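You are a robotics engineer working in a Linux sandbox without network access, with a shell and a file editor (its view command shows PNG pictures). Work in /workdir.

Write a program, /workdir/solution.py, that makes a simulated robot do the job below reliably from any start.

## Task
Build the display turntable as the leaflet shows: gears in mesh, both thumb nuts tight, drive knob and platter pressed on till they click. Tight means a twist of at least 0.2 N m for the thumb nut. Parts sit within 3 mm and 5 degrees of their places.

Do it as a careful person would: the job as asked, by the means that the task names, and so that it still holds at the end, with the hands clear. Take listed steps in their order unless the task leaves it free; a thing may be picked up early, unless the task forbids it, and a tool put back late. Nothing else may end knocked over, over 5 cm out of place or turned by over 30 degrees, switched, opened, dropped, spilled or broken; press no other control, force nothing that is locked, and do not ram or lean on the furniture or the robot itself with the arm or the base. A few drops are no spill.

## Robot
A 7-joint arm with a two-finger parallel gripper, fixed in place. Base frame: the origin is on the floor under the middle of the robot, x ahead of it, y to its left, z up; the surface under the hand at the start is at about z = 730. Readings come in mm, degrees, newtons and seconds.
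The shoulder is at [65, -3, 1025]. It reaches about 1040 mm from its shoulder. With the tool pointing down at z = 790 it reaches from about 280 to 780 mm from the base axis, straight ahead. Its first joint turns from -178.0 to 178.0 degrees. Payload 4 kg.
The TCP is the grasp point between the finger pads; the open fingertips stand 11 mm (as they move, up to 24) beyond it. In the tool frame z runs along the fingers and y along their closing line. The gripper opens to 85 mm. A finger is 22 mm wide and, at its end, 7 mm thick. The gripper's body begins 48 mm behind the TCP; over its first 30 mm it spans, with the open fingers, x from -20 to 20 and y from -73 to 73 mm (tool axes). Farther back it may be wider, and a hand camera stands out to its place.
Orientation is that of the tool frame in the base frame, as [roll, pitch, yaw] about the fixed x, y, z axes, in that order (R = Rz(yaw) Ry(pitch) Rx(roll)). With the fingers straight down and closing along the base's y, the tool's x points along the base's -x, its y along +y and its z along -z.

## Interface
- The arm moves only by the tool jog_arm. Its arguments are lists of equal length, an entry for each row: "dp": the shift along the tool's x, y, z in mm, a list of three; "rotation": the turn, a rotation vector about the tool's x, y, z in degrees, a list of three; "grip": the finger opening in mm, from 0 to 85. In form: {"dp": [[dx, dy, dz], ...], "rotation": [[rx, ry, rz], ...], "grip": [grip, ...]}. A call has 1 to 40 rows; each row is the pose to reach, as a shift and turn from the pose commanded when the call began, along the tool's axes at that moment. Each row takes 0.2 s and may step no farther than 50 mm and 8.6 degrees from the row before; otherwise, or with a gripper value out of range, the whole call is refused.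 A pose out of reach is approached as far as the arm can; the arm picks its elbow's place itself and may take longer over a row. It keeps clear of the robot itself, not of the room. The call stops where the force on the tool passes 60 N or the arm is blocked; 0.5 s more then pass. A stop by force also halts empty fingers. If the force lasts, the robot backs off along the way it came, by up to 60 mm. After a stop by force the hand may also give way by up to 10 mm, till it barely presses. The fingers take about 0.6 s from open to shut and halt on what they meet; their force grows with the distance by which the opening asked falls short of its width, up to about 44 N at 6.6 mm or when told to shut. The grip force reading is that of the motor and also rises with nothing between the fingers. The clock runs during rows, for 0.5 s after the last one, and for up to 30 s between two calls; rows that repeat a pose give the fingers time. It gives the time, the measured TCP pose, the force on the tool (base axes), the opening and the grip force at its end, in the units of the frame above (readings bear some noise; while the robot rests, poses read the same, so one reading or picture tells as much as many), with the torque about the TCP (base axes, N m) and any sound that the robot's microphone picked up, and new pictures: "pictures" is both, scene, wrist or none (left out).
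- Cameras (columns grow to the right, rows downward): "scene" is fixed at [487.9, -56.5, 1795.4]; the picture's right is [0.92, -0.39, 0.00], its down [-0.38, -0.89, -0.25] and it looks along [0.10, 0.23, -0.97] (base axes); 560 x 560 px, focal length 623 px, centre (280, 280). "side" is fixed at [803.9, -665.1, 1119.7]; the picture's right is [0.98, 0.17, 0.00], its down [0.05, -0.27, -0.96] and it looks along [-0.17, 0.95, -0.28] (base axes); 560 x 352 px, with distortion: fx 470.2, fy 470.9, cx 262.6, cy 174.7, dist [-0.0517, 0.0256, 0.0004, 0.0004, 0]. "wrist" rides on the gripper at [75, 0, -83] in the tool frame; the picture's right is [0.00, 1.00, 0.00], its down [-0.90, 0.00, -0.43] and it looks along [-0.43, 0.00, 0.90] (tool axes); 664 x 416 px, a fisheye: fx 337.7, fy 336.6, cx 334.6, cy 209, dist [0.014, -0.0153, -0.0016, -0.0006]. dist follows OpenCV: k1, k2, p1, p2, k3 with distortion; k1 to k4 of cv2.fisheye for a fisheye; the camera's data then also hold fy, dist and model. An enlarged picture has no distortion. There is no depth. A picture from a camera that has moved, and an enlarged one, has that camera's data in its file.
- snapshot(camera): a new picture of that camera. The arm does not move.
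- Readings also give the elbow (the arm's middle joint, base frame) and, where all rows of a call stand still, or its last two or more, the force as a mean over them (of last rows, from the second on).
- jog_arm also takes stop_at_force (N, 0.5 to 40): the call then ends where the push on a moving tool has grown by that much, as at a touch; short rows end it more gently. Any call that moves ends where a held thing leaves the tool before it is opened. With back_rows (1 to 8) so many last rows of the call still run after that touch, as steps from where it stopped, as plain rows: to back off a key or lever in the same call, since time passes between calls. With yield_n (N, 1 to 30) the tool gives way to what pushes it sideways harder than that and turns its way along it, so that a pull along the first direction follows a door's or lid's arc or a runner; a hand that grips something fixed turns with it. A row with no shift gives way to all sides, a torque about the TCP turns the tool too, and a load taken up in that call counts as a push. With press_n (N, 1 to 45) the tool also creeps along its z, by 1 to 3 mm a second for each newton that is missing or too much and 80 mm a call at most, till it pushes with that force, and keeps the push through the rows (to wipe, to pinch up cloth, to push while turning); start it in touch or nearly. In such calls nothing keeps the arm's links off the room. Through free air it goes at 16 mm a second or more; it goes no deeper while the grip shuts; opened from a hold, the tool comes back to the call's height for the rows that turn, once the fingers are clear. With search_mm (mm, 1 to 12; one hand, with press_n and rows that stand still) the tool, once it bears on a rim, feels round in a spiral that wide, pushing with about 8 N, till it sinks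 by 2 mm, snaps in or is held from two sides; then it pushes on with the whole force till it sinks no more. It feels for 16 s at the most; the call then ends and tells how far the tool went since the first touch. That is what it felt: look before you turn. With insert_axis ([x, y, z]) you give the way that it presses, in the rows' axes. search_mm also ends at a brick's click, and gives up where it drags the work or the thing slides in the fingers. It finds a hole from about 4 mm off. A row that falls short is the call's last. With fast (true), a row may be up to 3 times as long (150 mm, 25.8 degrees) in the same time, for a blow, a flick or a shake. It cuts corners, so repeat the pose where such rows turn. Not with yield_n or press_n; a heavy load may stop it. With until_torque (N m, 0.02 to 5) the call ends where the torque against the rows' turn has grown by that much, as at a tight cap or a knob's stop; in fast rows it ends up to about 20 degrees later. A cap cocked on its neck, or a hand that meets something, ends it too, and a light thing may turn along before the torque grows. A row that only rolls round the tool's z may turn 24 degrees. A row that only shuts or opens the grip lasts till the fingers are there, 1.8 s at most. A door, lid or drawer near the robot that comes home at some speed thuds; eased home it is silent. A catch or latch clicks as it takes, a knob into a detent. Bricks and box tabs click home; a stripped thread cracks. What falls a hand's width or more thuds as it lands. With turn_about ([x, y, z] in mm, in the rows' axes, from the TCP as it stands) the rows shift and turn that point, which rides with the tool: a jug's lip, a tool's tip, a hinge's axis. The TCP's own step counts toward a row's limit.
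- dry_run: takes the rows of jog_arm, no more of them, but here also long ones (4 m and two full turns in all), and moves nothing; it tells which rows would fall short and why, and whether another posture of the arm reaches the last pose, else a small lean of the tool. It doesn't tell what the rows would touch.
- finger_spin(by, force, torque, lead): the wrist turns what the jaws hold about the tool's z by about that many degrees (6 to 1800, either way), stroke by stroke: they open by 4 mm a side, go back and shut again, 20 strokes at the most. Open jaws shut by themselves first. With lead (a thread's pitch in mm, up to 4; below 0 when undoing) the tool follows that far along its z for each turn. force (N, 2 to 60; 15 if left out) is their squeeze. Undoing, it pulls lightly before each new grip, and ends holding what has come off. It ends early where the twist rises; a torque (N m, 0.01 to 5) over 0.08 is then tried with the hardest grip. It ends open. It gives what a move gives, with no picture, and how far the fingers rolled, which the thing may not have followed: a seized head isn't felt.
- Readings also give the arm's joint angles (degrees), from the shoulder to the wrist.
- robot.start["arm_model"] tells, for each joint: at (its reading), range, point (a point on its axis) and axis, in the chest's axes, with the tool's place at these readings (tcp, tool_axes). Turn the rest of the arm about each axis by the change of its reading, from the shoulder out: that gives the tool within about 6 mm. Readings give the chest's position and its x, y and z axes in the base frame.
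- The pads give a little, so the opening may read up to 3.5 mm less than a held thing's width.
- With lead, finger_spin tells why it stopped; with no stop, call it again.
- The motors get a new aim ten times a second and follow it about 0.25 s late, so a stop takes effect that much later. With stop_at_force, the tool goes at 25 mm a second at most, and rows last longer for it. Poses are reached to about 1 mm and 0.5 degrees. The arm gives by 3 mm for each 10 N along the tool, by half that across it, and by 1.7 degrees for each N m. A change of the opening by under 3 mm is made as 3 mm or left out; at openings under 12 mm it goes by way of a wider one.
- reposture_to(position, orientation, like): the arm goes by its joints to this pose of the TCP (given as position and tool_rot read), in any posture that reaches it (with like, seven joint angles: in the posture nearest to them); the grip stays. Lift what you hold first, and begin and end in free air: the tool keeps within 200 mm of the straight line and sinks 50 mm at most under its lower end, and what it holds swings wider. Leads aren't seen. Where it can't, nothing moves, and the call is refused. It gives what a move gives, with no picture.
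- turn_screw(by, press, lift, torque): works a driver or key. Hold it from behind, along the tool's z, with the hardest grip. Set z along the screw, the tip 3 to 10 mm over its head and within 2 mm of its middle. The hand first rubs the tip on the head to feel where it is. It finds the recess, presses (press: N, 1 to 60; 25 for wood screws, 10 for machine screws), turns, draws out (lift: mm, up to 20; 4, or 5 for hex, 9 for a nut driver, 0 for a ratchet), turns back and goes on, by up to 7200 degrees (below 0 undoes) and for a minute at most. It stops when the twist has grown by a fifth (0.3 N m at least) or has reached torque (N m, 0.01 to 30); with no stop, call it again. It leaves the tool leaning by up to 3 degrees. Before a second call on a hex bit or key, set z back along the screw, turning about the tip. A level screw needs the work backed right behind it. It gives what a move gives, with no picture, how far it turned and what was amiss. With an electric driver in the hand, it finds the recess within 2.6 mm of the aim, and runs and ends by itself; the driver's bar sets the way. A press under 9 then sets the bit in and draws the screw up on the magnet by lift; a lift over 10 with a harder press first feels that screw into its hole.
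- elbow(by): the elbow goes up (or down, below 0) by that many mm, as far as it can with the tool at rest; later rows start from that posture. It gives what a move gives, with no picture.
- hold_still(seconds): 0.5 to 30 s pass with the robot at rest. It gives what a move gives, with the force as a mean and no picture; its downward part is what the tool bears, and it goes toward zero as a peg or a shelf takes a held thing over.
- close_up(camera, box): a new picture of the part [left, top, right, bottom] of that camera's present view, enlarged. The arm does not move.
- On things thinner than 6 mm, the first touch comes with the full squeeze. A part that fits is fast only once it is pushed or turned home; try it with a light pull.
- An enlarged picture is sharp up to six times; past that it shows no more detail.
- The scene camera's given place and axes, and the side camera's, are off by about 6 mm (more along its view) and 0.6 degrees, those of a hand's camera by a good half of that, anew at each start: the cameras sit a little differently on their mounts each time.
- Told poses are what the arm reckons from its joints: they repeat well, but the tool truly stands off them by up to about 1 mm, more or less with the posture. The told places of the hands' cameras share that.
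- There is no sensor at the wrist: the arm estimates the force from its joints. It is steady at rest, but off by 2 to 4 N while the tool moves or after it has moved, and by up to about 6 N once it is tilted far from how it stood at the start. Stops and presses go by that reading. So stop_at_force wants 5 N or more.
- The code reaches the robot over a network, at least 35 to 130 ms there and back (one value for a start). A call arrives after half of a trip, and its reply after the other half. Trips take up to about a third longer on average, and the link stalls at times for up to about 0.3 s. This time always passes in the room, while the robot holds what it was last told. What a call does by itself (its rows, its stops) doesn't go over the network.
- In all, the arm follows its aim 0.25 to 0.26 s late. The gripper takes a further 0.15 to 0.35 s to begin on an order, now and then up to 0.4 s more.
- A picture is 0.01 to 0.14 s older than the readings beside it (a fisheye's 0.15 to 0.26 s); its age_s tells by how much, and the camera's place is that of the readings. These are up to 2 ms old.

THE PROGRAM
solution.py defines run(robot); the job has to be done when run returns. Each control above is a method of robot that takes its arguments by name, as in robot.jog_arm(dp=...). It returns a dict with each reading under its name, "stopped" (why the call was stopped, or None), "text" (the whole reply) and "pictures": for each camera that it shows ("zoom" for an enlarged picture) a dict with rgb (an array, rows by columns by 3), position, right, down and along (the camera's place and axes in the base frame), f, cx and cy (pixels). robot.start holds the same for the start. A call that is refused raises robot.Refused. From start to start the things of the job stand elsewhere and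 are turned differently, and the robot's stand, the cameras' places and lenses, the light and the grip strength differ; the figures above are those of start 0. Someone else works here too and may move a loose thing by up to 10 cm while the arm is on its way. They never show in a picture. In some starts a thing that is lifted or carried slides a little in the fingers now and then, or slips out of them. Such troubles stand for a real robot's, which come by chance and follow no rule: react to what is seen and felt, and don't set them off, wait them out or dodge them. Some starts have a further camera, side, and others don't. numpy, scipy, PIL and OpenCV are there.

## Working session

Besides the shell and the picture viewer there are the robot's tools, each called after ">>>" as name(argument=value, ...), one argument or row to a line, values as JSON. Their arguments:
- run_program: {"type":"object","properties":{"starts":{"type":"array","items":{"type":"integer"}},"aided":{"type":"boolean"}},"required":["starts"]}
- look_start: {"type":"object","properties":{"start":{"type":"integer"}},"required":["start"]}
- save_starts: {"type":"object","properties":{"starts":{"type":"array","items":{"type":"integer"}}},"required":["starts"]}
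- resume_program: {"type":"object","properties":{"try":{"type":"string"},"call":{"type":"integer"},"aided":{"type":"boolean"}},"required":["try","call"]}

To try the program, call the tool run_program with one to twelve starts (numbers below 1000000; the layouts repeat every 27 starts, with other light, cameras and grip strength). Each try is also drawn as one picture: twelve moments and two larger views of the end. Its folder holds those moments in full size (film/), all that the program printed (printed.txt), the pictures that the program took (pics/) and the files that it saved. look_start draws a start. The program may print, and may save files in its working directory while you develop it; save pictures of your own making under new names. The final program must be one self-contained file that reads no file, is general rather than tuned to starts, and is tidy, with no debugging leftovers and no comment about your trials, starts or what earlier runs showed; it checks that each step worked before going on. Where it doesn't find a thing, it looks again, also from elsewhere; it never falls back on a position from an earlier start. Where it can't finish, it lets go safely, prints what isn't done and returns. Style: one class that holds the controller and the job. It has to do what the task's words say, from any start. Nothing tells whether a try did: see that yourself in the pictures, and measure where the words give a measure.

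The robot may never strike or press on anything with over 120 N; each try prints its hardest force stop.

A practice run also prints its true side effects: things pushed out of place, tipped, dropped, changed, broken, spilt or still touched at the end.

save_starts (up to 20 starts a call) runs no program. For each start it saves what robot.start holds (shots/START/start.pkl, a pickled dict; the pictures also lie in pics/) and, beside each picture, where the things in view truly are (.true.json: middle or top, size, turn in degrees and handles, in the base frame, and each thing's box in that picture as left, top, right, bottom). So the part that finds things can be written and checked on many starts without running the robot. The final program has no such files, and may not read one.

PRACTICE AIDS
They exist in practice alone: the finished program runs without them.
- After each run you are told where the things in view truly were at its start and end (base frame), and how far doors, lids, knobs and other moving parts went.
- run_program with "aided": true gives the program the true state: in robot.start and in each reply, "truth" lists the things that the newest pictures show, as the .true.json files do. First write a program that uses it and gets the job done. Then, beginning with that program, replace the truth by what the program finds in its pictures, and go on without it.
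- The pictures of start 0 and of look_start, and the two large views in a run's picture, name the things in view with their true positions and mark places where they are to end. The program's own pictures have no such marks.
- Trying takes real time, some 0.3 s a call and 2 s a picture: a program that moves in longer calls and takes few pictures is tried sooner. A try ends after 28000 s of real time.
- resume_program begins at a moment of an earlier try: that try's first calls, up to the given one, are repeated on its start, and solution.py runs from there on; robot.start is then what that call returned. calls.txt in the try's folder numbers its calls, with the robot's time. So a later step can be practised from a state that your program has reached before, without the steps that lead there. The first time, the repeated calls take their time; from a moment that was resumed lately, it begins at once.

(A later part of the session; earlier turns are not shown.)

```bash
cd /workdir && ls && ls dev && wc -l dev/p*.py dev/devhook.py dev/inject.py && cat dev/mk.sh
```

```text
__pycache__
dev
dev_bak1
dev_bak2
pics
runs
shots
solution.py
start0
common.py
devhook.py
e1.py
e2.py
e3.py
e4.py
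e5.py
e6.py
e7.py
e8.py
fitbase.py
fitbase2.py
fitparts.py
geo.py
inject.py
last_full.py
lib.py
mk.sh
mont.py
old_p4.py
old_p4b.py
p1_shapes.py
p2_vision.py
p3_find.py
p4_robot.py
show.py
slides.py
t1.py
t2.py
t3.py
t4.py
t5.py
t6.py
t7.py
t8.py
  287 dev/p1_shapes.py
  191 dev/p2_vision.py
  184 dev/p3_find.py
  792 dev/p4_robot.py
   30 dev/devhook.py
   33 dev/inject.py
 1517 total
#!/bin/bash
cd /workdir; cat dev/p1_shapes.py dev/p2_vision.py dev/p3_find.py dev/p4_robot.py dev/devhook.py "$@" > solution.py; python3 -m py_compile solution.py && python3 -m pyflakes solution.py 2>/dev/null | grep -v redefinition
```

```bash
cd /workdir && cat dev/p1_shapes.py dev/p2_vision.py
```

```text
"""Builds the display turntable in the order of its leaflet.

Lengths are in mm, angles in degrees and poses are 4 x 4 matrices in the robot's base frame.
Things are found and measured by fitting their outlines to the edges in the pictures.
"""
import re
from functools import cache
from itertools import islice, product
from types import SimpleNamespace

import cv2
import numpy as np
from scipy.optimize import least_squares
from scipy.spatial.transform import Rotation

# ---------------------------------------------------------------- geometry

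UP = np.array([0.0, 0.0, 1.0])
inverse, norm = np.linalg.inv, np.linalg.norm


def frame(position=(0, 0, 0), rotation=(0, 0, 0)):
    """A pose from a position and a rotation vector."""
    pose = np.eye(4)
    pose[:3, :3] = Rotation.from_rotvec(rotation, degrees=True).as_matrix()
    pose[:3, 3] = position
    return pose


def upright(position, yaw=0.0):
    return frame(position, (0, 0, yaw))


def shifted(pose, by):
    return frame(by) @ pose


def carry(pose, points):
    return np.asarray(points, float) @ pose[:3, :3].T + pose[:3, 3]


def rotation_of(pose):
    return Rotation.from_matrix(pose[:3, :3]).as_rotvec(degrees=True)


def heading(vector):
    return float(np.degrees(np.arctan2(vector[1], vector[0])))


def level(azimuth):
    return np.array([np.cos(np.radians(azimuth)), np.sin(np.radians(azimuth)), 0.0])


def unit(vectors):
    return vectors / np.maximum(norm(vectors, axis=-1, keepdims=True), 1e-9)


def wrap(angle, period=360.0):
    return (angle + period / 2) % period - period / 2


def swing(start, end):
    """The shortest rotation vector that takes one direction to another."""
    axis = np.cross(start, end)
    return unit(axis) * np.degrees(np.arctan2(norm(axis), np.dot(start, end)))


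def tilt_of(pose):
    return float(norm(swing(UP, pose[:3, 2])))


def hand_pose(position, yaw, lean=(0, 0, 0)):
    """The tool pointing down with its camera towards yaw, then leant by a rotation vector."""
    return frame(position, lean) @ upright((0, 0, 0), yaw) @ frame(rotation=(180, 0, 0))


def yaw_and_lean(pose):
    lean = swing(-UP, pose[:3, 2])
    return heading((frame(rotation=-lean) @ pose)[:3, 0]), lean


def lean_towards(azimuth, tilt):
    return level(azimuth - 90) * tilt


def lean_to_stand(pose):
    """The lean of the hand towards its camera at which a part, so posed in the tool frame, stands upright."""
    return float(np.degrees(np.arctan2(pose[0, 2], -pose[2, 2])))


def circle(radius, count):
    angles = np.linspace(0, 2 * np.pi, count, endpoint=False)
    return radius * np.column_stack([np.cos(angles), np.sin(angles), np.zeros(count)])


def lowest(body, pose):
    return carry(pose, body.hull)[:, 2].min()


def middle_of(body, pose):
    return carry(pose, UP * body.height / 2)


def flipped(body, pose):
    return pose @ frame(UP * body.height, (180, 0, 0))


def distance_to(body, pose, points):
    """The distance of each point from the body's solids; below zero inside them."""
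    local = carry(inverse(pose), points)
    excess = [np.column_stack([np.hypot(local[:, 0] - x, local[:, 1]) - radius,
                               np.maximum(z0 - local[:, 2], local[:, 2] - z1)])
              for x, radius, z0, z1 in body.drums]
    excess += [np.maximum(np.subtract(low, local), local - high) for low, high in body.blocks]
    return np.min([norm(np.maximum(e, 0), axis=1) + np.minimum(e.max(axis=1), 0) for e in excess], axis=0)


def hidden_by(body, pose, points, eye):
    """Tells for each point whether the body stands between it and the eye."""
    to_body = inverse(pose)
    start = carry(to_body, points)
    ray = carry(to_body, eye) - start
    ray[np.abs(ray) < 1e-9] = 1e-9
    hidden = np.zeros(len(start), bool)
    for x, radius, z0, z1 in body.drums:
        ends = np.clip(np.sort((np.array([z0 + 0.05, z1 - 0.05]) - start[:, 2:]) / ray[:, 2:]), 0, 1)
        offset, flat = start[:, :2] - (x, 0), ray[:, :2]
        nearest = np.clip(-(offset * flat).sum(1) / (flat * flat).sum(1), ends[:, 0], ends[:, 1])
        hidden |= (ends[:, 1] > ends[:, 0]) & (norm(offset + flat * nearest[:, None], axis=1) < radius - 0.12)
    for low, high in body.blocks:
        ends = np.sort(np.stack([(np.add(low, 0.05) - start) / ray, (np.add(high, -0.05) - start) / ray]), axis=0)
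        hidden |= np.maximum(ends[0].max(1), 0) < np.minimum(ends[1].min(1), 1)
    return hidden


# ---------------------------------------------------------------- the kit

POSTS = (-103.0, 103.0)
PINS = {'white gear': 29.0, 'yellow gear': -21.5, 'red gear': -57.0}
PLATE_TOP, WASHER_TOP, PIN_TOP, BAR_FOOT, BAR_TOP, POST_TOP, SHAFT_TOP = 12.0, 14.0, 30.0, 35.0, 44.0, 57.0, 58.0
THREAD_PITCH = 1.25

# Each step: the part, its x on the base, and the heights of its foot where it meets what it goes onto,
# where it comes to rest by itself, and in the finished turntable.
STEPS = [SimpleNamespace(kind=kind, x=x, mouth=mouth, rest=rest, seat=seat) for kind, x, mouth, rest, seat in (
    *((kind, x, PIN_TOP, WASHER_TOP, WASHER_TOP) for kind, x in PINS.items()),
    *(('spacer', x, POST_TOP, PLATE_TOP, PLATE_TOP) for x in POSTS),
    ('bridge bar', 0.0, SHAFT_TOP, BAR_FOOT, BAR_FOOT),
    *(('thumb nut', x, POST_TOP, 51.5, BAR_TOP) for x in POSTS),
    ('drive knob', PINS['red gear'], SHAFT_TOP, 47.4, 46.2),
    ('platter', PINS['white gear'], SHAFT_TOP, 47.4, 46.2),
    ('model mount', PINS['white gear'], 68.2, 52.2, 52.2))]
PUSH_FITS = ('drive knob', 'platter')
# The built-in parts on which another may come to lie, and at what height.
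SHELVES = {'white gear': 22.0, 'bridge bar': BAR_TOP, 'platter': 52.2}


def shape(drums=(), blocks=(), rings=(), walls=(), lines=(), teeth=0, **more):
    """A thing in its own frame, standing on z = 0 with everything round centred on the x axis.

    Solids: drums (x, radius, z0, z1) and blocks (low corner, high corner).
    Edges: rings (x, radius, z), walls (x, radius, z0, z1) and lines (start, end, weight).
    """
    return SimpleNamespace(drums=list(drums), blocks=list(blocks), rings=list(rings),
                           walls=list(walls), lines=list(lines), teeth=teeth, **more)


def outline(half_x, half_y, z, weight):
    corners = [(-half_x, -half_y, z), (half_x, -half_y, z), (half_x, half_y, z), (-half_x, half_y, z)]
    return [(corners[i - 1], corners[i], weight) for i in range(4)]


def part(radius, height, width, band, colour, face, topples=(), **edges):
    """A loose part.

    width, band: the fingers hold it across this width, between these two heights.
    face: the radius and height of a ring inside it that pictures show in its colour.
    topples: the tilts at which it comes to rest when it has fallen over.
    """
    body = shape(radius=radius, height=height, width=width, band=band, colour=colour, topples=topples, **edges)
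    body.core = circle(face[0], 24) + UP * face[1]
    body.hull = np.vstack([circle(r, 16) + UP * z for _, r, *ends in body.drums for z in ends]
                          + [np.linspace((low[0], y, low[2]), (high[0], y, low[2]), 15)
                             for low, high in body.blocks for y in (low[1], high[1])])
    return body


def gear(teeth, shaft, colour, topples):
    root, tip = 1.25 * teeth - 3.125, 1.25 * teeth + 2.5
    drums = [(0, tip, 0, 6), (0, root, 6, 8), (0, 9, 8, 20)]
    rings = [(0, root, 0), (0, 3.2, 0), (0, root, 8), (0, 9, 20)]
    walls = [(0, 9, 8, 20)]
    if shaft:
        drums += [(0, 6, 20, 31.2), (0, 4.5, 31.2, 42.8)]
        rings += [(0, 6, 31.2), (0, 4.5, 42.8), (0, 3.3, 44)]
        walls += [(0, 6, 20, 31.2), (0, 4.5, 31.2, 42.8)]
    else:
        rings += [(0, 3.2, 20)]
    return part(tip, 44 if shaft else 20, 18, (8, 20), colour, (root - 1.5, 6), topples,
                drums=drums, rings=rings, walls=walls, teeth=teeth)


SHAPES = {
    'bridge bar': part(119, 9, 32, (0, 9), 'wood', (10, 7), blocks=[((-118, -16, 0), (118, 16, 9))],
                       lines=outline(118, 16, 9, 0.5),
                       rings=[(x, 4.35, 9) for x in POSTS] + [(-57, 6.35, 9), (29, 6.35, 9)]),
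    'platter': part(55, 22, 24, (6.5, 20), 'dark', (39, 4), drums=[(0, 55, 0, 6), (0, 12, 6, 20.5)],
                    rings=[(0, r, 6) for r in (55, 48.75, 47.25, 30.75, 29.25)] + [(0, 10.6, 22)]),
    'white gear': gear(24, True, 'white', (127,)),
    'yellow gear': gear(16, False, 'yellow', (134,)),
    'red gear': gear(12, True, 'red', (109,)),
    'drive knob': part(18, 20, 36, (1.5, 17), 'blue', (13, 16), (90, 180), drums=[(0, 18, 0, 17), (0, 15, 17, 20)],
                       rings=[(0, 15, 20), (0, 18, 17), (0, 18, 0)], walls=[(0, 18, 0, 17)]),
    'model mount': part(16, 66, 32, (2.5, 19), 'metal', (11, 19), (90, 103),
                        drums=[(0, 16, 0, 19), (0, 4, 19, 58), (0, 6, 58, 63)],
                        rings=[(0, 16, 19), (0, 16, 0), (0, 6, 63), (0, 3, 66)],
                        walls=[(0, 16, 0, 19), (0, 4, 26, 56)]),
    'thumb nut': part(13, 13, 26, (1, 13), 'metal', (9, 10), (90, 180), drums=[(0, 11, 0, 4), (0, 13, 4, 13)],
                      rings=[(0, 13, 13), (0, 4.35, 13), (0, 13.1, 4), (0, 11, 0), (0, 4.35, 0)],
                      walls=[(0, 13, 4, 13)]),
    'spacer': part(9, 23, 18, (2, 23), 'dark', (6.7, 19), (90,), drums=[(0, 9, 0, 23)],
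                   rings=[(0, r, z) for r in (9, 4.35) for z in (0, 23)], walls=[(0, 9, 0, 23)]),
}


def assembly(steps):
    """The base with the parts of these steps on it, as one shape."""
    whole = shape([(x, 3, WASHER_TOP, PIN_TOP - 1) for x in PINS.values()]
                  + [(x, 4, PLATE_TOP, POST_TOP - 1) for x in POSTS],
                  blocks=[((-125, -45, 0), (125, 45, 10.9))], lines=outline(124.6, 44.4, 11.1, 0.1),
                  rings=[(x, r, z) for x in PINS.values() for r, z in ((7, WASHER_TOP), (2, PIN_TOP))]
                  + [(x, 3, POST_TOP) for x in POSTS],
                  walls=[(x, 4, PLATE_TOP, POST_TOP - 4) for x in POSTS], radius=133, height=POST_TOP,
                  colour='plate', core=np.array([(x, y, 10) for x in range(-120, 121, 20) for y in (-38, 38)]))
    for step in steps:
        body, at = SHAPES[step.kind], np.array([step.x, 0, step.seat])
        whole.drums += [(x + step.x, r, z0 + step.seat, z1 + step.seat) for x, r, z0, z1 in body.drums]
        whole.walls += [(x + step.x, r, z0 + step.seat, z1 + step.seat) for x, r, z0, z1 in body.walls]
        whole.rings += [(x + step.x, r, z + step.seat) for x, r, z in body.rings]
        whole.blocks += [(at + low, at + high) for low, high in body.blocks]
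        whole.lines += [(at + start, at + end, weight) for start, end, weight in body.lines]
        whole.height = max(whole.height, step.seat + body.height)
    return whole


# The mat's frame is at its middle, with y towards the wall. ROOM is the wall and the exhibits beside the mat.
MAT_HALF, MAT_THICKNESS, BENCH_TOP = np.array([337.0, 237.0]), 2.0, 730.0
ROOM = shape(blocks=[((-2000, 243, -50), (2000, 500, 2000)), ((-1200, 55, -50), (-432, 243, 170))])

# The leaflet's frame is at the middle of its foot. Its solids, sheet and stand, lean back from there.
LEAFLET_LEAN = 27.0
LEAFLET_SOLIDS = shape(blocks=[((-210, 0.2, 0), (210, 3, 297)), ((-180, 3, -200), (180, 300, 297))])
LEAFLET_EDGES = shape(lines=[((-210, 0, 0), (210, 0, 0), 1)] + [((x, 0, 0), (x, 135, 265), 1) for x in (-210, 210)])

# ---------------------------------------------------------------- the hand

CAMERA_POSE = frame((75, 0, -83), (0, -25.5, 0)) @ upright((0, 0, 0), 90)


def finger_reach(opening):
    """How far the fingertips stand beyond the TCP; the fingers swing forward as they shut."""
    return np.sqrt(57.15 ** 2 - (opening / 2 - 5.44) ** 2) - 32.7


def hand_shape(opening):
    """The gripper as it hides things from its own camera, in the tool frame."""
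    gap, tip = opening / 2, finger_reach(opening)
    blocks = [((-22, -45, -140), (22, 45, -55))]
    for low, high in (((-12, gap - 0.8, tip - 39), (12, gap + 14, tip + 1.5)),
                      ((-20, gap - 3, -60), (20, gap + 32, tip - 39))):
        blocks += [(low, high), ((low[0], -high[1], low[2]), (high[0], -low[1], high[2]))]
    return shape(blocks=blocks)


def hand_balls(opening):
    """The hand and wrist as balls (x, y, z, radius) in the tool frame."""
    gap, tip = opening / 2, finger_reach(opening)
    side = [(x, gap + r, tip - back, r) for back, r in ((4, 4), (12, 5), (21, 6.5), (31, 7))
            for x in (r - 11, 0, 11 - r)]
    side += [(x, y, z, 13) for x in (-7, 7)
             for y, z in ((gap + 17, tip - 48), (gap / 2 + 38, tip / 2 - 60), (50 + gap / 4, -78))]
    side += [(0, 22, -76, 24), (52, 28, -148, 23)]
    middle = [(-44, 0, -97, 27), (81, 0, -95, 26), (50, 0, -115, 14)]
    middle += [(0, 0, z, 42) for z in (-115, -145, -175, -205)] + [(0, 0, z, 52) for z in (-250, -310)]
    return np.array(side + [(x, -y, z, r) for x, y, z, r in side] + middle)


# ---------------------------------------------------------------- pictures


def make_view(picture, correction):
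    """A picture with its camera; the correction is the error of the camera's told pose."""
    told = np.eye(4)
    told[:3, :3] = Rotation.from_matrix(
        np.column_stack([picture['right'], picture['down'], picture['along']])).as_matrix()
    told[:3, 3] = picture['position']
    return SimpleNamespace(
        told=told, pose=told @ correction, rgb=picture['rgb'],
        smooth=cv2.GaussianBlur(picture['rgb'].astype(np.float32), (0, 0), 0.9),
        focal=np.array([picture['f'], picture.get('fy', picture['f'])]),
        centre=np.array([picture['cx'], picture['cy']]),
        model=picture.get('model'), dist=picture.get('dist'), screens=[])


def project(view, points):
    """Pixel positions of points; what is behind the camera falls far outside the picture."""
    local = carry(inverse(view.pose), points)
    flat, depth = local[..., :2], local[..., 2:]
    if view.model == 'fisheye':
        radius = np.maximum(norm(flat, axis=-1, keepdims=True), 1e-9)
        angle = np.arctan2(radius, depth)
        flat = flat / radius * angle * np.polyval([*view.dist[::-1], 1], np.minimum(angle, 1.4) ** 2)
    else:
        flat = flat / np.maximum(depth, 1e-3)
        if view.dist is not None:
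            square = np.minimum((flat ** 2).sum(-1, keepdims=True), 1.5)
            flat = flat * (1 + view.dist[0] * square + view.dist[1] * square ** 2)
    return np.clip(flat * view.focal + view.centre - 0.5, -3e4, 3e4)


def sample(image, pixels):
    """Values of the image at pixel positions, given as an array of rows by columns by two."""
    return cv2.remap(image, pixels.astype(np.float32), None, cv2.INTER_LINEAR, borderMode=cv2.BORDER_REPLICATE)


def in_sight(view, points, margin=4):
    """Tells for each point whether it is in the picture and behind none of the view's screens."""
    pixels = project(view, points)
    seen = ((pixels > margin) & (pixels < np.array(view.rgb.shape[1::-1]) - margin)).all(axis=-1)
    for body, pose in view.screens:
        seen[seen] = ~hidden_by(body, pose, points[seen], view.pose[:3, 3])
    return seen


def pixels_per_mm(view, point):
    return view.focal[0] / norm(point - view.pose[:3, 3])


def edges_from(body, eye):
    """Points, tangents and weights along the edges that the body shows to an eye, all in its own frame."""
    pieces = []
    for x, radius, z in body.rings:
        spokes = circle(1, int(np.clip(radius * 5, 20, 56)))
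        pieces.append((spokes * radius + (x, 0, z), np.cross(UP, spokes), 1.0))
    lines = list(body.lines)
    for x, radius, z0, z1 in body.walls:
        toward = eye - (x, 0, 0)
        spread = np.degrees(np.arccos(min(1.0, radius / max(norm(toward[:2]), 1e-6))))
        if spread > 45:
            for side in (-1, 1):
                foot = level(heading(toward) + side * spread) * radius + (x, 0, 0)
                lines.append((foot + UP * z0, foot + UP * z1, 1.0))
    for start, end, weight in lines:
        run = np.subtract(end, start)
        count = int(np.clip(norm(run) / 1.5, 5, 24))
        along = (np.arange(count)[:, None] + 1) / (count + 1)
        pieces.append((start + along * run, np.tile(unit(run), (count, 1)), weight))
    points, tangents = (np.vstack([piece[i] for piece in pieces]) for i in (0, 1))
    weights = np.concatenate([np.full(len(piece[0]), piece[2]) for piece in pieces])
    shown = ~hidden_by(body, np.eye(4), points, eye)
    return points[shown], tangents[shown], weights[shown]


def edge_points(view, body, pose):
    """Points along the body's edges that the view should show.

    Gives for each: its place in the body's frame and in the world, its weight, its pixel, the
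    direction across the edge in the picture and in the world, and the pixels per mm that way.
    """
    local, tangent, weight = edges_from(body, carry(inverse(pose), view.pose[:3, 3]))
    world = carry(pose, local)
    keep = in_sight(view, world)
    local, world, tangent = local[keep], world[keep], tangent[keep] @ pose[:3, :3].T
    across = unit(np.cross(world - view.pose[:3, 3], tangent))
    pixel = project(view, world)
    normal = unit(project(view, world + 0.1 * tangent) - pixel)[:, ::-1] * (1, -1)
    scale = ((project(view, world + 0.1 * across) - pixel) * normal).sum(1) / 0.1
    return SimpleNamespace(local=local, world=world, weight=weight[keep], pixel=pixel, across=across,
                           normal=normal * np.sign(scale)[:, None], scale=np.maximum(np.abs(scale), 1e-3),
                           count=len(local))


def match_edges(view, edges, reach):
    """Looks across each edge point for the picture's edge; gives its offset in mm and its strength."""
    width = max(2.0, reach * float(np.median(edges.scale)))
    steps = np.arange(-np.ceil(width) - 1, np.ceil(width) + 1.01, 0.5)
    line = edges.pixel[:, None] + edges.normal[:, None] * steps[:, None]
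    sideways = edges.normal[:, None, ::-1] * (1, -1)
    colours = sum(sample(view.smooth, line + k * sideways) for k in (-1.5, 0, 1.5)) / 3
    slope = norm(colours[:, 2:] - colours[:, :-2], axis=2)
    steps = steps[2:-2]
    left, middle, right = slope[:, :-2], slope[:, 1:-1], slope[:, 2:]
    merit = np.where((middle >= left) & (middle >= right), np.sqrt(middle) * np.exp(-0.8 * (steps / width) ** 2), 0)
    best = np.arange(edges.count), merit.argmax(axis=1)
    curve = np.minimum(left[best] - 2 * middle[best] + right[best], -1e-6)
    offset = steps[best[1]] + np.clip(0.25 * (left[best] - right[best]) / curve, -0.5, 0.5)
    return offset / edges.scale, np.where(merit[best] > 0, middle[best], 0)


def edge_map(image, blur):
    """The colour structure tensor (xx, xy, yy) of an image."""
    soft = cv2.GaussianBlur(image, (0, 0), blur)
    dx, dy = (cv2.Sobel(soft, cv2.CV_32F, *order) * (blur / 8) for order in ((1, 0), (0, 1)))
    return np.dstack([(dx * dx).sum(2), (dx * dy).sum(2), (dy * dy).sum(2)])


def edge_merit(tensor, nx, ny):
    """Between 0 and 1: how clearly there is an edge across the direction (nx, ny)."""
    across = tensor[..., 0] * nx * nx + 2 * tensor[..., 1] * nx * ny + tensor[..., 2] * ny * ny
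    along = tensor[..., 0] + tensor[..., 2] - across
    clear = np.maximum(np.sqrt(np.maximum(across, 0)) - 1.5 * np.sqrt(np.maximum(along, 0)), 0)
    return clear / (clear + 4)


def snap(view, body, poses, span, directions=((1, 0, 0), (0, 1, 0)), step=0.7):
    """The poses, each shifted by up to span along two directions to where its edges show best; the best first."""
    blur = round(max(1.0, 0.6 * step * pixels_per_mm(view, poses[0][:3, 3])), 1)
    maps = vars(view).setdefault('edge_maps', {})
    if blur not in maps:
        maps[blur] = edge_map(view.rgb.astype(np.float32), blur)
    ticks = np.arange(-round(span / step), round(span / step) + 1) * step
    grid = np.stack(np.meshgrid(ticks, ticks), axis=-1).reshape(-1, 2)
    directions = np.asarray(directions, float)
    rated = []
    for pose in poses:
        edges = edge_points(view, body, pose)
        if edges.count >= 12:
            pixels = project(view, edges.world[None] + (grid @ directions)[:, None])
            merit = (edge_merit(sample(maps[blur], pixels), *edges.normal.T) - 0.2) @ edges.weight
            rated.append((merit.max(), shifted(pose, grid[merit.argmax()] @ directions)))
    return [pose for _, pose in sorted(rated, key=lambda each: -each[0])] or poses


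def fit(view, body, pose, slack, reaches=(1.5, 1.0, 0.6, 0.5)):
    """Moves the pose till the body's edges lie on the picture's.

    slack: how far the pose may be off along and about its own x, y, z axes (0 holds it fixed).
    Gives the pose, its support (the share of edge points that meet an edge) and those points.
    """
    slack = np.asarray(slack, float)
    first, change = pose, np.zeros(6)
    for reach in (*reaches, None):
        edges = edge_points(view, body, pose)
        if edges.count < 20:
            return SimpleNamespace(pose=pose, support=0.0, count=edges.count)
        offset, strength = match_edges(view, edges, reach or reaches[-1])
        weight = edges.weight * np.clip((strength - 1.5) / 4, 0, 1)
        if reach is None:
            break
        across = edges.across @ pose[:3, :3]
        effect = np.hstack([across, np.radians(np.cross(edges.local, across))]) * slack
        softness = np.maximum(reach / 4, 0.35 / edges.scale)
        step = np.zeros(6)
        for _ in range(6):
            trust = weight / (1 + ((offset - effect @ step) / softness) ** 2) / (2 * softness) ** 2
            step = np.linalg.solve(effect.T @ (effect * trust[:, None]) + np.eye(6),
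                                   effect.T @ (trust * offset) - change)
        change += step
        pose = first @ frame((change * slack)[:3], (change * slack)[3:])
    met = (np.abs(offset) < np.maximum(0.25, 0.9 / edges.scale)) & (strength > 2.5)
    return SimpleNamespace(pose=pose, support=float(edges.weight @ met / edges.weight.sum()), count=edges.count,
                           local=edges.local, across=edges.across, weight=weight,
                           found=edges.world + edges.across * offset[:, None])


def tooth_phase(view, body, pose):
    """The heading of one of the gear's teeth and how clearly the teeth show."""
    spokes = circle(1, 16 * body.teeth)
    points = carry(pose, spokes * (1.25 * body.teeth + 0.3) + UP * 7)
    seen = in_sight(view, points) & ~hidden_by(body, pose, points, view.pose[:3, 3])
    if seen.sum() < 48:
        return 0.0, 0.0
    tint = sample(view.smooth, project(view, points[seen])[None])[0, :, 0]
    wave = (tint - tint.mean()) @ (spokes[seen] @ (1, 1j, 0)) ** body.teeth
    phase = heading(pose[:3, 0]) + np.degrees(np.angle(wave)) / body.teeth
    return phase, float(abs(wave) / seen.sum() / (tint.std() + 1))
```

```bash
cd /workdir && cat dev/p3_find.py
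```

```text
def level_grid(pose, half, pitch):
    """Points spaced by pitch, as rows by columns, that reach half (x, y) each way in the pose's plane."""
    x, y = np.meshgrid(*(np.arange(-round(side / pitch), round(side / pitch) + 1) * pitch for side in half))
    return carry(pose, np.dstack([x, y, np.zeros_like(x)]))


def colour_is(name, rgb):
    """Tells for each pixel whether it may be of that colour, whatever the light."""
    red, green, blue = channels = np.moveaxis(np.asarray(rgb, float) + 5, -1, 0)
    most, least = channels.max(axis=0), channels.min(axis=0)
    greenish = green > 1.15 * red
    return {'mat': (green > 1.22 * red) & (green < 1.38 * blue) & (blue < 1.2 * green),
            'white': (least > 70) & (most < 1.38 * least) & ~greenish,
            'yellow': (red < 1.6 * green) & ((green > 1.3 * blue) | (green > 245)) & ~greenish,
            'red': red > 1.35 * green,
            'blue': (blue > 1.25 * red) & (blue > 1.15 * green),
            'dark': (most < 185) & (most < 1.45 * least) & ~greenish,
            'plate': (most < 200) & (most < 1.5 * least) & (green < 1.22 * red),
            'wood': (red > 1.2 * blue) & (red < 1.6 * green),
            'metal': (red > 0.75 * most) & (red < 1.7 * green)}[name]


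def find_mat(view, height):
    """The pose of the cutting mat, or None if too little of it shows."""
    points = level_grid(upright((400, 0, height)), (1000, 1200), 3.0)
    green = colour_is('mat', sample(view.smooth, project(view, points))) & in_sight(view, points)
    green = cv2.morphologyEx(green.astype(np.uint8), cv2.MORPH_OPEN, np.ones((5, 5), np.uint8))
    _, labels, stats, _ = cv2.connectedComponentsWithStats(green)
    patches = points[(green > 0) & (stats[labels, cv2.CC_STAT_AREA] > 600)]
    if not len(patches):
        return None
    middle, size, yaw = cv2.minAreaRect(patches[:, :2].astype(np.float32))
    if np.abs(np.sort(size)[::-1] - 2 * MAT_HALF).max() > 25:
        return None
    yaw += 90 * (size[0] < size[1])
    return upright((*middle, height), heading(middle) - 90 + wrap(yaw - heading(middle) + 90, 180))


def find_leaflet(view, guess, span):
    """The leaflet's fit within span of the guess."""
    poses = [guess @ upright((0, 0, 0), yaw) for yaw in np.linspace(-1, 1, 9) * span / 12]
    pose = snap(view, LEAFLET_EDGES, poses, span, guess[:3, :2].T, step=span / 30)[0]
    return fit(view, LEAFLET_EDGES, pose, (5, 5, 0, 0, 0, 1), (5, 4, 3))


def attitudes_of(body, fallen):
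    """The ways the body stands, and lies if it may have fallen over, with its middle over the origin."""
    standing = [upright((0, 0, 0), yaw) for yaw in (np.arange(0, 360, 2.5) if body.lines else (0,))]
    lying = [upright((0, 0, 0), yaw) @ frame(rotation=(0, tilt, 0))
             for tilt in (body.topples if fallen else ()) for yaw in (range(0, 360, 10) if tilt < 180 else (0,))]
    return standing + [shifted(pose, -middle_of(body, pose) * (1, 1, 0) - UP * lowest(body, pose)) for pose in lying]


def spot(view, body, ground, half, fallen=False):
    """The poses on the ground, within half (x, y) of its origin, where the body's edges and colour show best.

    Gives pairs of merit and pose, the best first.
    """
    pitch, storey = 2.5 if body.lines else 1.0, 2 if fallen else 1
    rim = int(max(body.radius, body.height) / pitch) + 2
    points = level_grid(ground, np.add(half, rim * pitch), pitch)
    blur = 0.5 * pitch * pixels_per_mm(view, ground[:3, 3])
    image = cv2.GaussianBlur(view.rgb.astype(np.float32), (0, 0), max(blur, 0.5))
    places = points[rim:-rim, rim:-rim]
    rows, columns = places.shape[:2]

    @cache
    def layer(z):
        """The picture laid on the plane at that height: its edges in eight directions, then the body's colour."""
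        flat = sample(image, project(view, points + UP * z))
        tensor = edge_map(flat, 1.0)
        return ([edge_merit(tensor, *level(22.5 * k)[:2].astype(np.float32)) for k in range(8)]
                + [colour_is(body.colour, flat).astype(np.float32)])

    def mean_over(marks, maps):
        cells = np.rint(marks / (pitch, pitch, storey)).astype(int) + (rim, rim, 0)
        picks = np.unique(cells // (2, 2, 1), axis=0, return_index=True)[1]
        return sum(layer(storey * z)[k][y:y + rows, x:x + columns]
                   for (x, y, z), k in zip(cells[picks], maps[picks])) / len(picks)

    attitudes, merits = attitudes_of(body, fallen), []
    for attitude in attitudes:
        marks, tangents, _ = edges_from(body, carry(inverse(attitude), UP * 1e4))
        tangents = tangents @ attitude[:3, :3].T
        across = np.rint(np.angle(tangents @ (1j, -1, 0), deg=True) / 22.5).astype(int) % 8
        merits.append(mean_over(carry(attitude, marks), across)
                      + 0.3 * mean_over(carry(attitude, body.core), np.full(len(body.core), 8)) - 0.3)
    best, which = np.max(merits, axis=0), np.argmax(merits, axis=0)
    peaks = (best == cv2.dilate(best, np.ones((15, 15), np.uint8))) & (best > 0.05)
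    return [(best[peaks][i], upright(places[peaks][i], heading(ground[:3, 0])) @ attitudes[which[peaks][i]])
            for i in np.argsort(-best[peaks])]


def colour_share(view, body, pose):
    """The share of the body's core that the view shows in its colour."""
    points = carry(pose, body.core)
    return (colour_is(body.colour, sample(view.smooth, project(view, points)[None])[0]) & in_sight(view, points)).mean()


def likeness(view, body, seen):
    """Between 0 and 1: how well the fitted part is borne out by its colour, its edges and its teeth."""
    if colour_share(view, body, seen.pose) < 0.4:
        return 0.0
    if body.teeth and tilt_of(seen.pose) < 45:
        return min(1.0, 0.5 * seen.support + tooth_phase(view, body, seen.pose)[1])
    return seen.support ** 2 if body.lines else seen.support


def best_fit(view, body, poses, span, directions=((1, 0, 0), (0, 1, 0))):
    """The best fit near any of the poses; it tilts or lifts a standing part only if that fits clearly better."""
    turn = 1 if body.lines else 0
    yaws = np.linspace(-1, 1, 5) * span / 8 if body.lines else (0,)
    free, fits = ((3, 3, 3, 4, 4, turn), (3, 2, 1.5, 1, 0.6, 0.5)), []
    for pose in poses:
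        turned = [pose @ upright((0, 0, 0), yaw) for yaw in yaws]
        pose = snap(view, body, turned, span, directions, max(0.5, span / 24))[0]
        fits.append(fit(view, body, pose, *(((3, 3, 0.4, 0, 0, turn),) if tilt_of(pose) < 12 else free)))
    best = max(fits, key=lambda seen: (seen.support - 0.4) * seen.count)
    freer = fit(view, body, best.pose, *free)
    return freer if freer.support > best.support + 0.04 else best


def cap(half_angle, count):
    """Rotation vectors that tip the vertical to directions spread evenly within half_angle of it."""
    tilts = np.degrees(np.arccos(1 - np.arange(count) / count * (1 - np.cos(np.radians(half_angle)))))
    return [level(137.5 * k) * tilt for k, tilt in enumerate(tilts)]


def tumbled_poses(view, body, guess, span):
    """The likeliest poses of a part that lies anyhow, also on top of things, within span of where the guess shows."""
    sight, across = unit(view.pose[:3, 3] - middle_of(body, guess)), view.pose[:3, :2].T

    def variants(pose, turns, lifts):
        middle = middle_of(body, pose)
        return [frame(middle + sight * lift, turn) @ shifted(pose, -middle) for turn in turns for lift in lifts]

    start = upright(middle_of(body, guess) - UP * body.height / 2, heading(guess[:3, 0]))
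    rough = variants(start, cap(180 if body.topples else 35, 140), (-18, 0, 18))
    poses = []
    for pose in snap(view, body, rough, span, across, span / 8)[:8]:
        for spread, lift in ((18, 9), (7, 4)):
            turns = [pose[:3, :3] @ turn for turn in cap(spread if body.topples else spread / 3, 14)]
            pose = snap(view, body, variants(pose, turns, (-lift, 0, lift)), spread / 4, across, spread / 16)[0]
        poses.append(fit(view, body, pose, (5, 5, 5, 5, 5, 1 if body.lines else 0), (3, 2, 1.5, 1, 0.6)).pose)
    return poses


def resting_poses(body, pose, mat):
    """The ways a part can rest about there: as it is, on the mat, beside it, or tipped over its edge."""
    if tilt_of(pose) > 25 or pose[2, 3] > mat[2, 3] + 6:
        return [pose]
    flat = upright((*pose[:2, 3], mat[2, 3]), heading(pose[:3, 0]))
    on_mat = carry(inverse(mat), flat[:3, 3])[:2]
    beyond = np.abs(on_mat) - MAT_HALF
    if beyond.max() < -12:
        return [flat]
    outward = mat[:3, beyond.argmax()] * np.sign(on_mat[beyond.argmax()])
    tilts = np.degrees(np.arctan(MAT_THICKNESS / body.radius / np.array([1.0, 1.35, 1.8])))
    return [flat, shifted(flat, -UP * MAT_THICKNESS)] + [
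        frame(flat[:3, 3] - UP * 0.5, np.cross(UP, outward) * tilt) @ upright((0, 0, 0), heading(pose[:3, 0]))
        for tilt in tilts]


def solve_camera(sightings, base):
    """The camera correction and the level base pose that explain all sightings, and the error left."""
    def misses(unknown):
        correction = frame(unknown[:3], unknown[3:6])
        pose = shifted(base @ upright((0, 0, 0), unknown[9]), unknown[6:9])
        errors = []
        for view, seen in sightings:
            moved = view.told @ correction @ inverse(view.pose)
            miss = ((carry(pose, seen.local) - carry(moved, seen.found)) * seen.across).sum(1)
            errors.append(miss * np.sqrt(seen.weight))
        return errors

    prior = 0.3 / np.array([4, 4, 8, 0.4, 0.4, 0.4])
    unknown = np.zeros(10)
    for softness in (5.0, 0.3):
        unknown = least_squares(lambda u: np.concatenate(misses(u) + [u[:6] * prior]), unknown,
                                loss='soft_l1', f_scale=softness).x
    error = max(np.median(np.abs(miss[seen.weight > 0.5])) for miss, (_, seen) in zip(misses(unknown), sightings))
    return frame(unknown[:3], unknown[3:6]), shifted(base @ upright((0, 0, 0), unknown[9]), unknown[6:9]), error
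```

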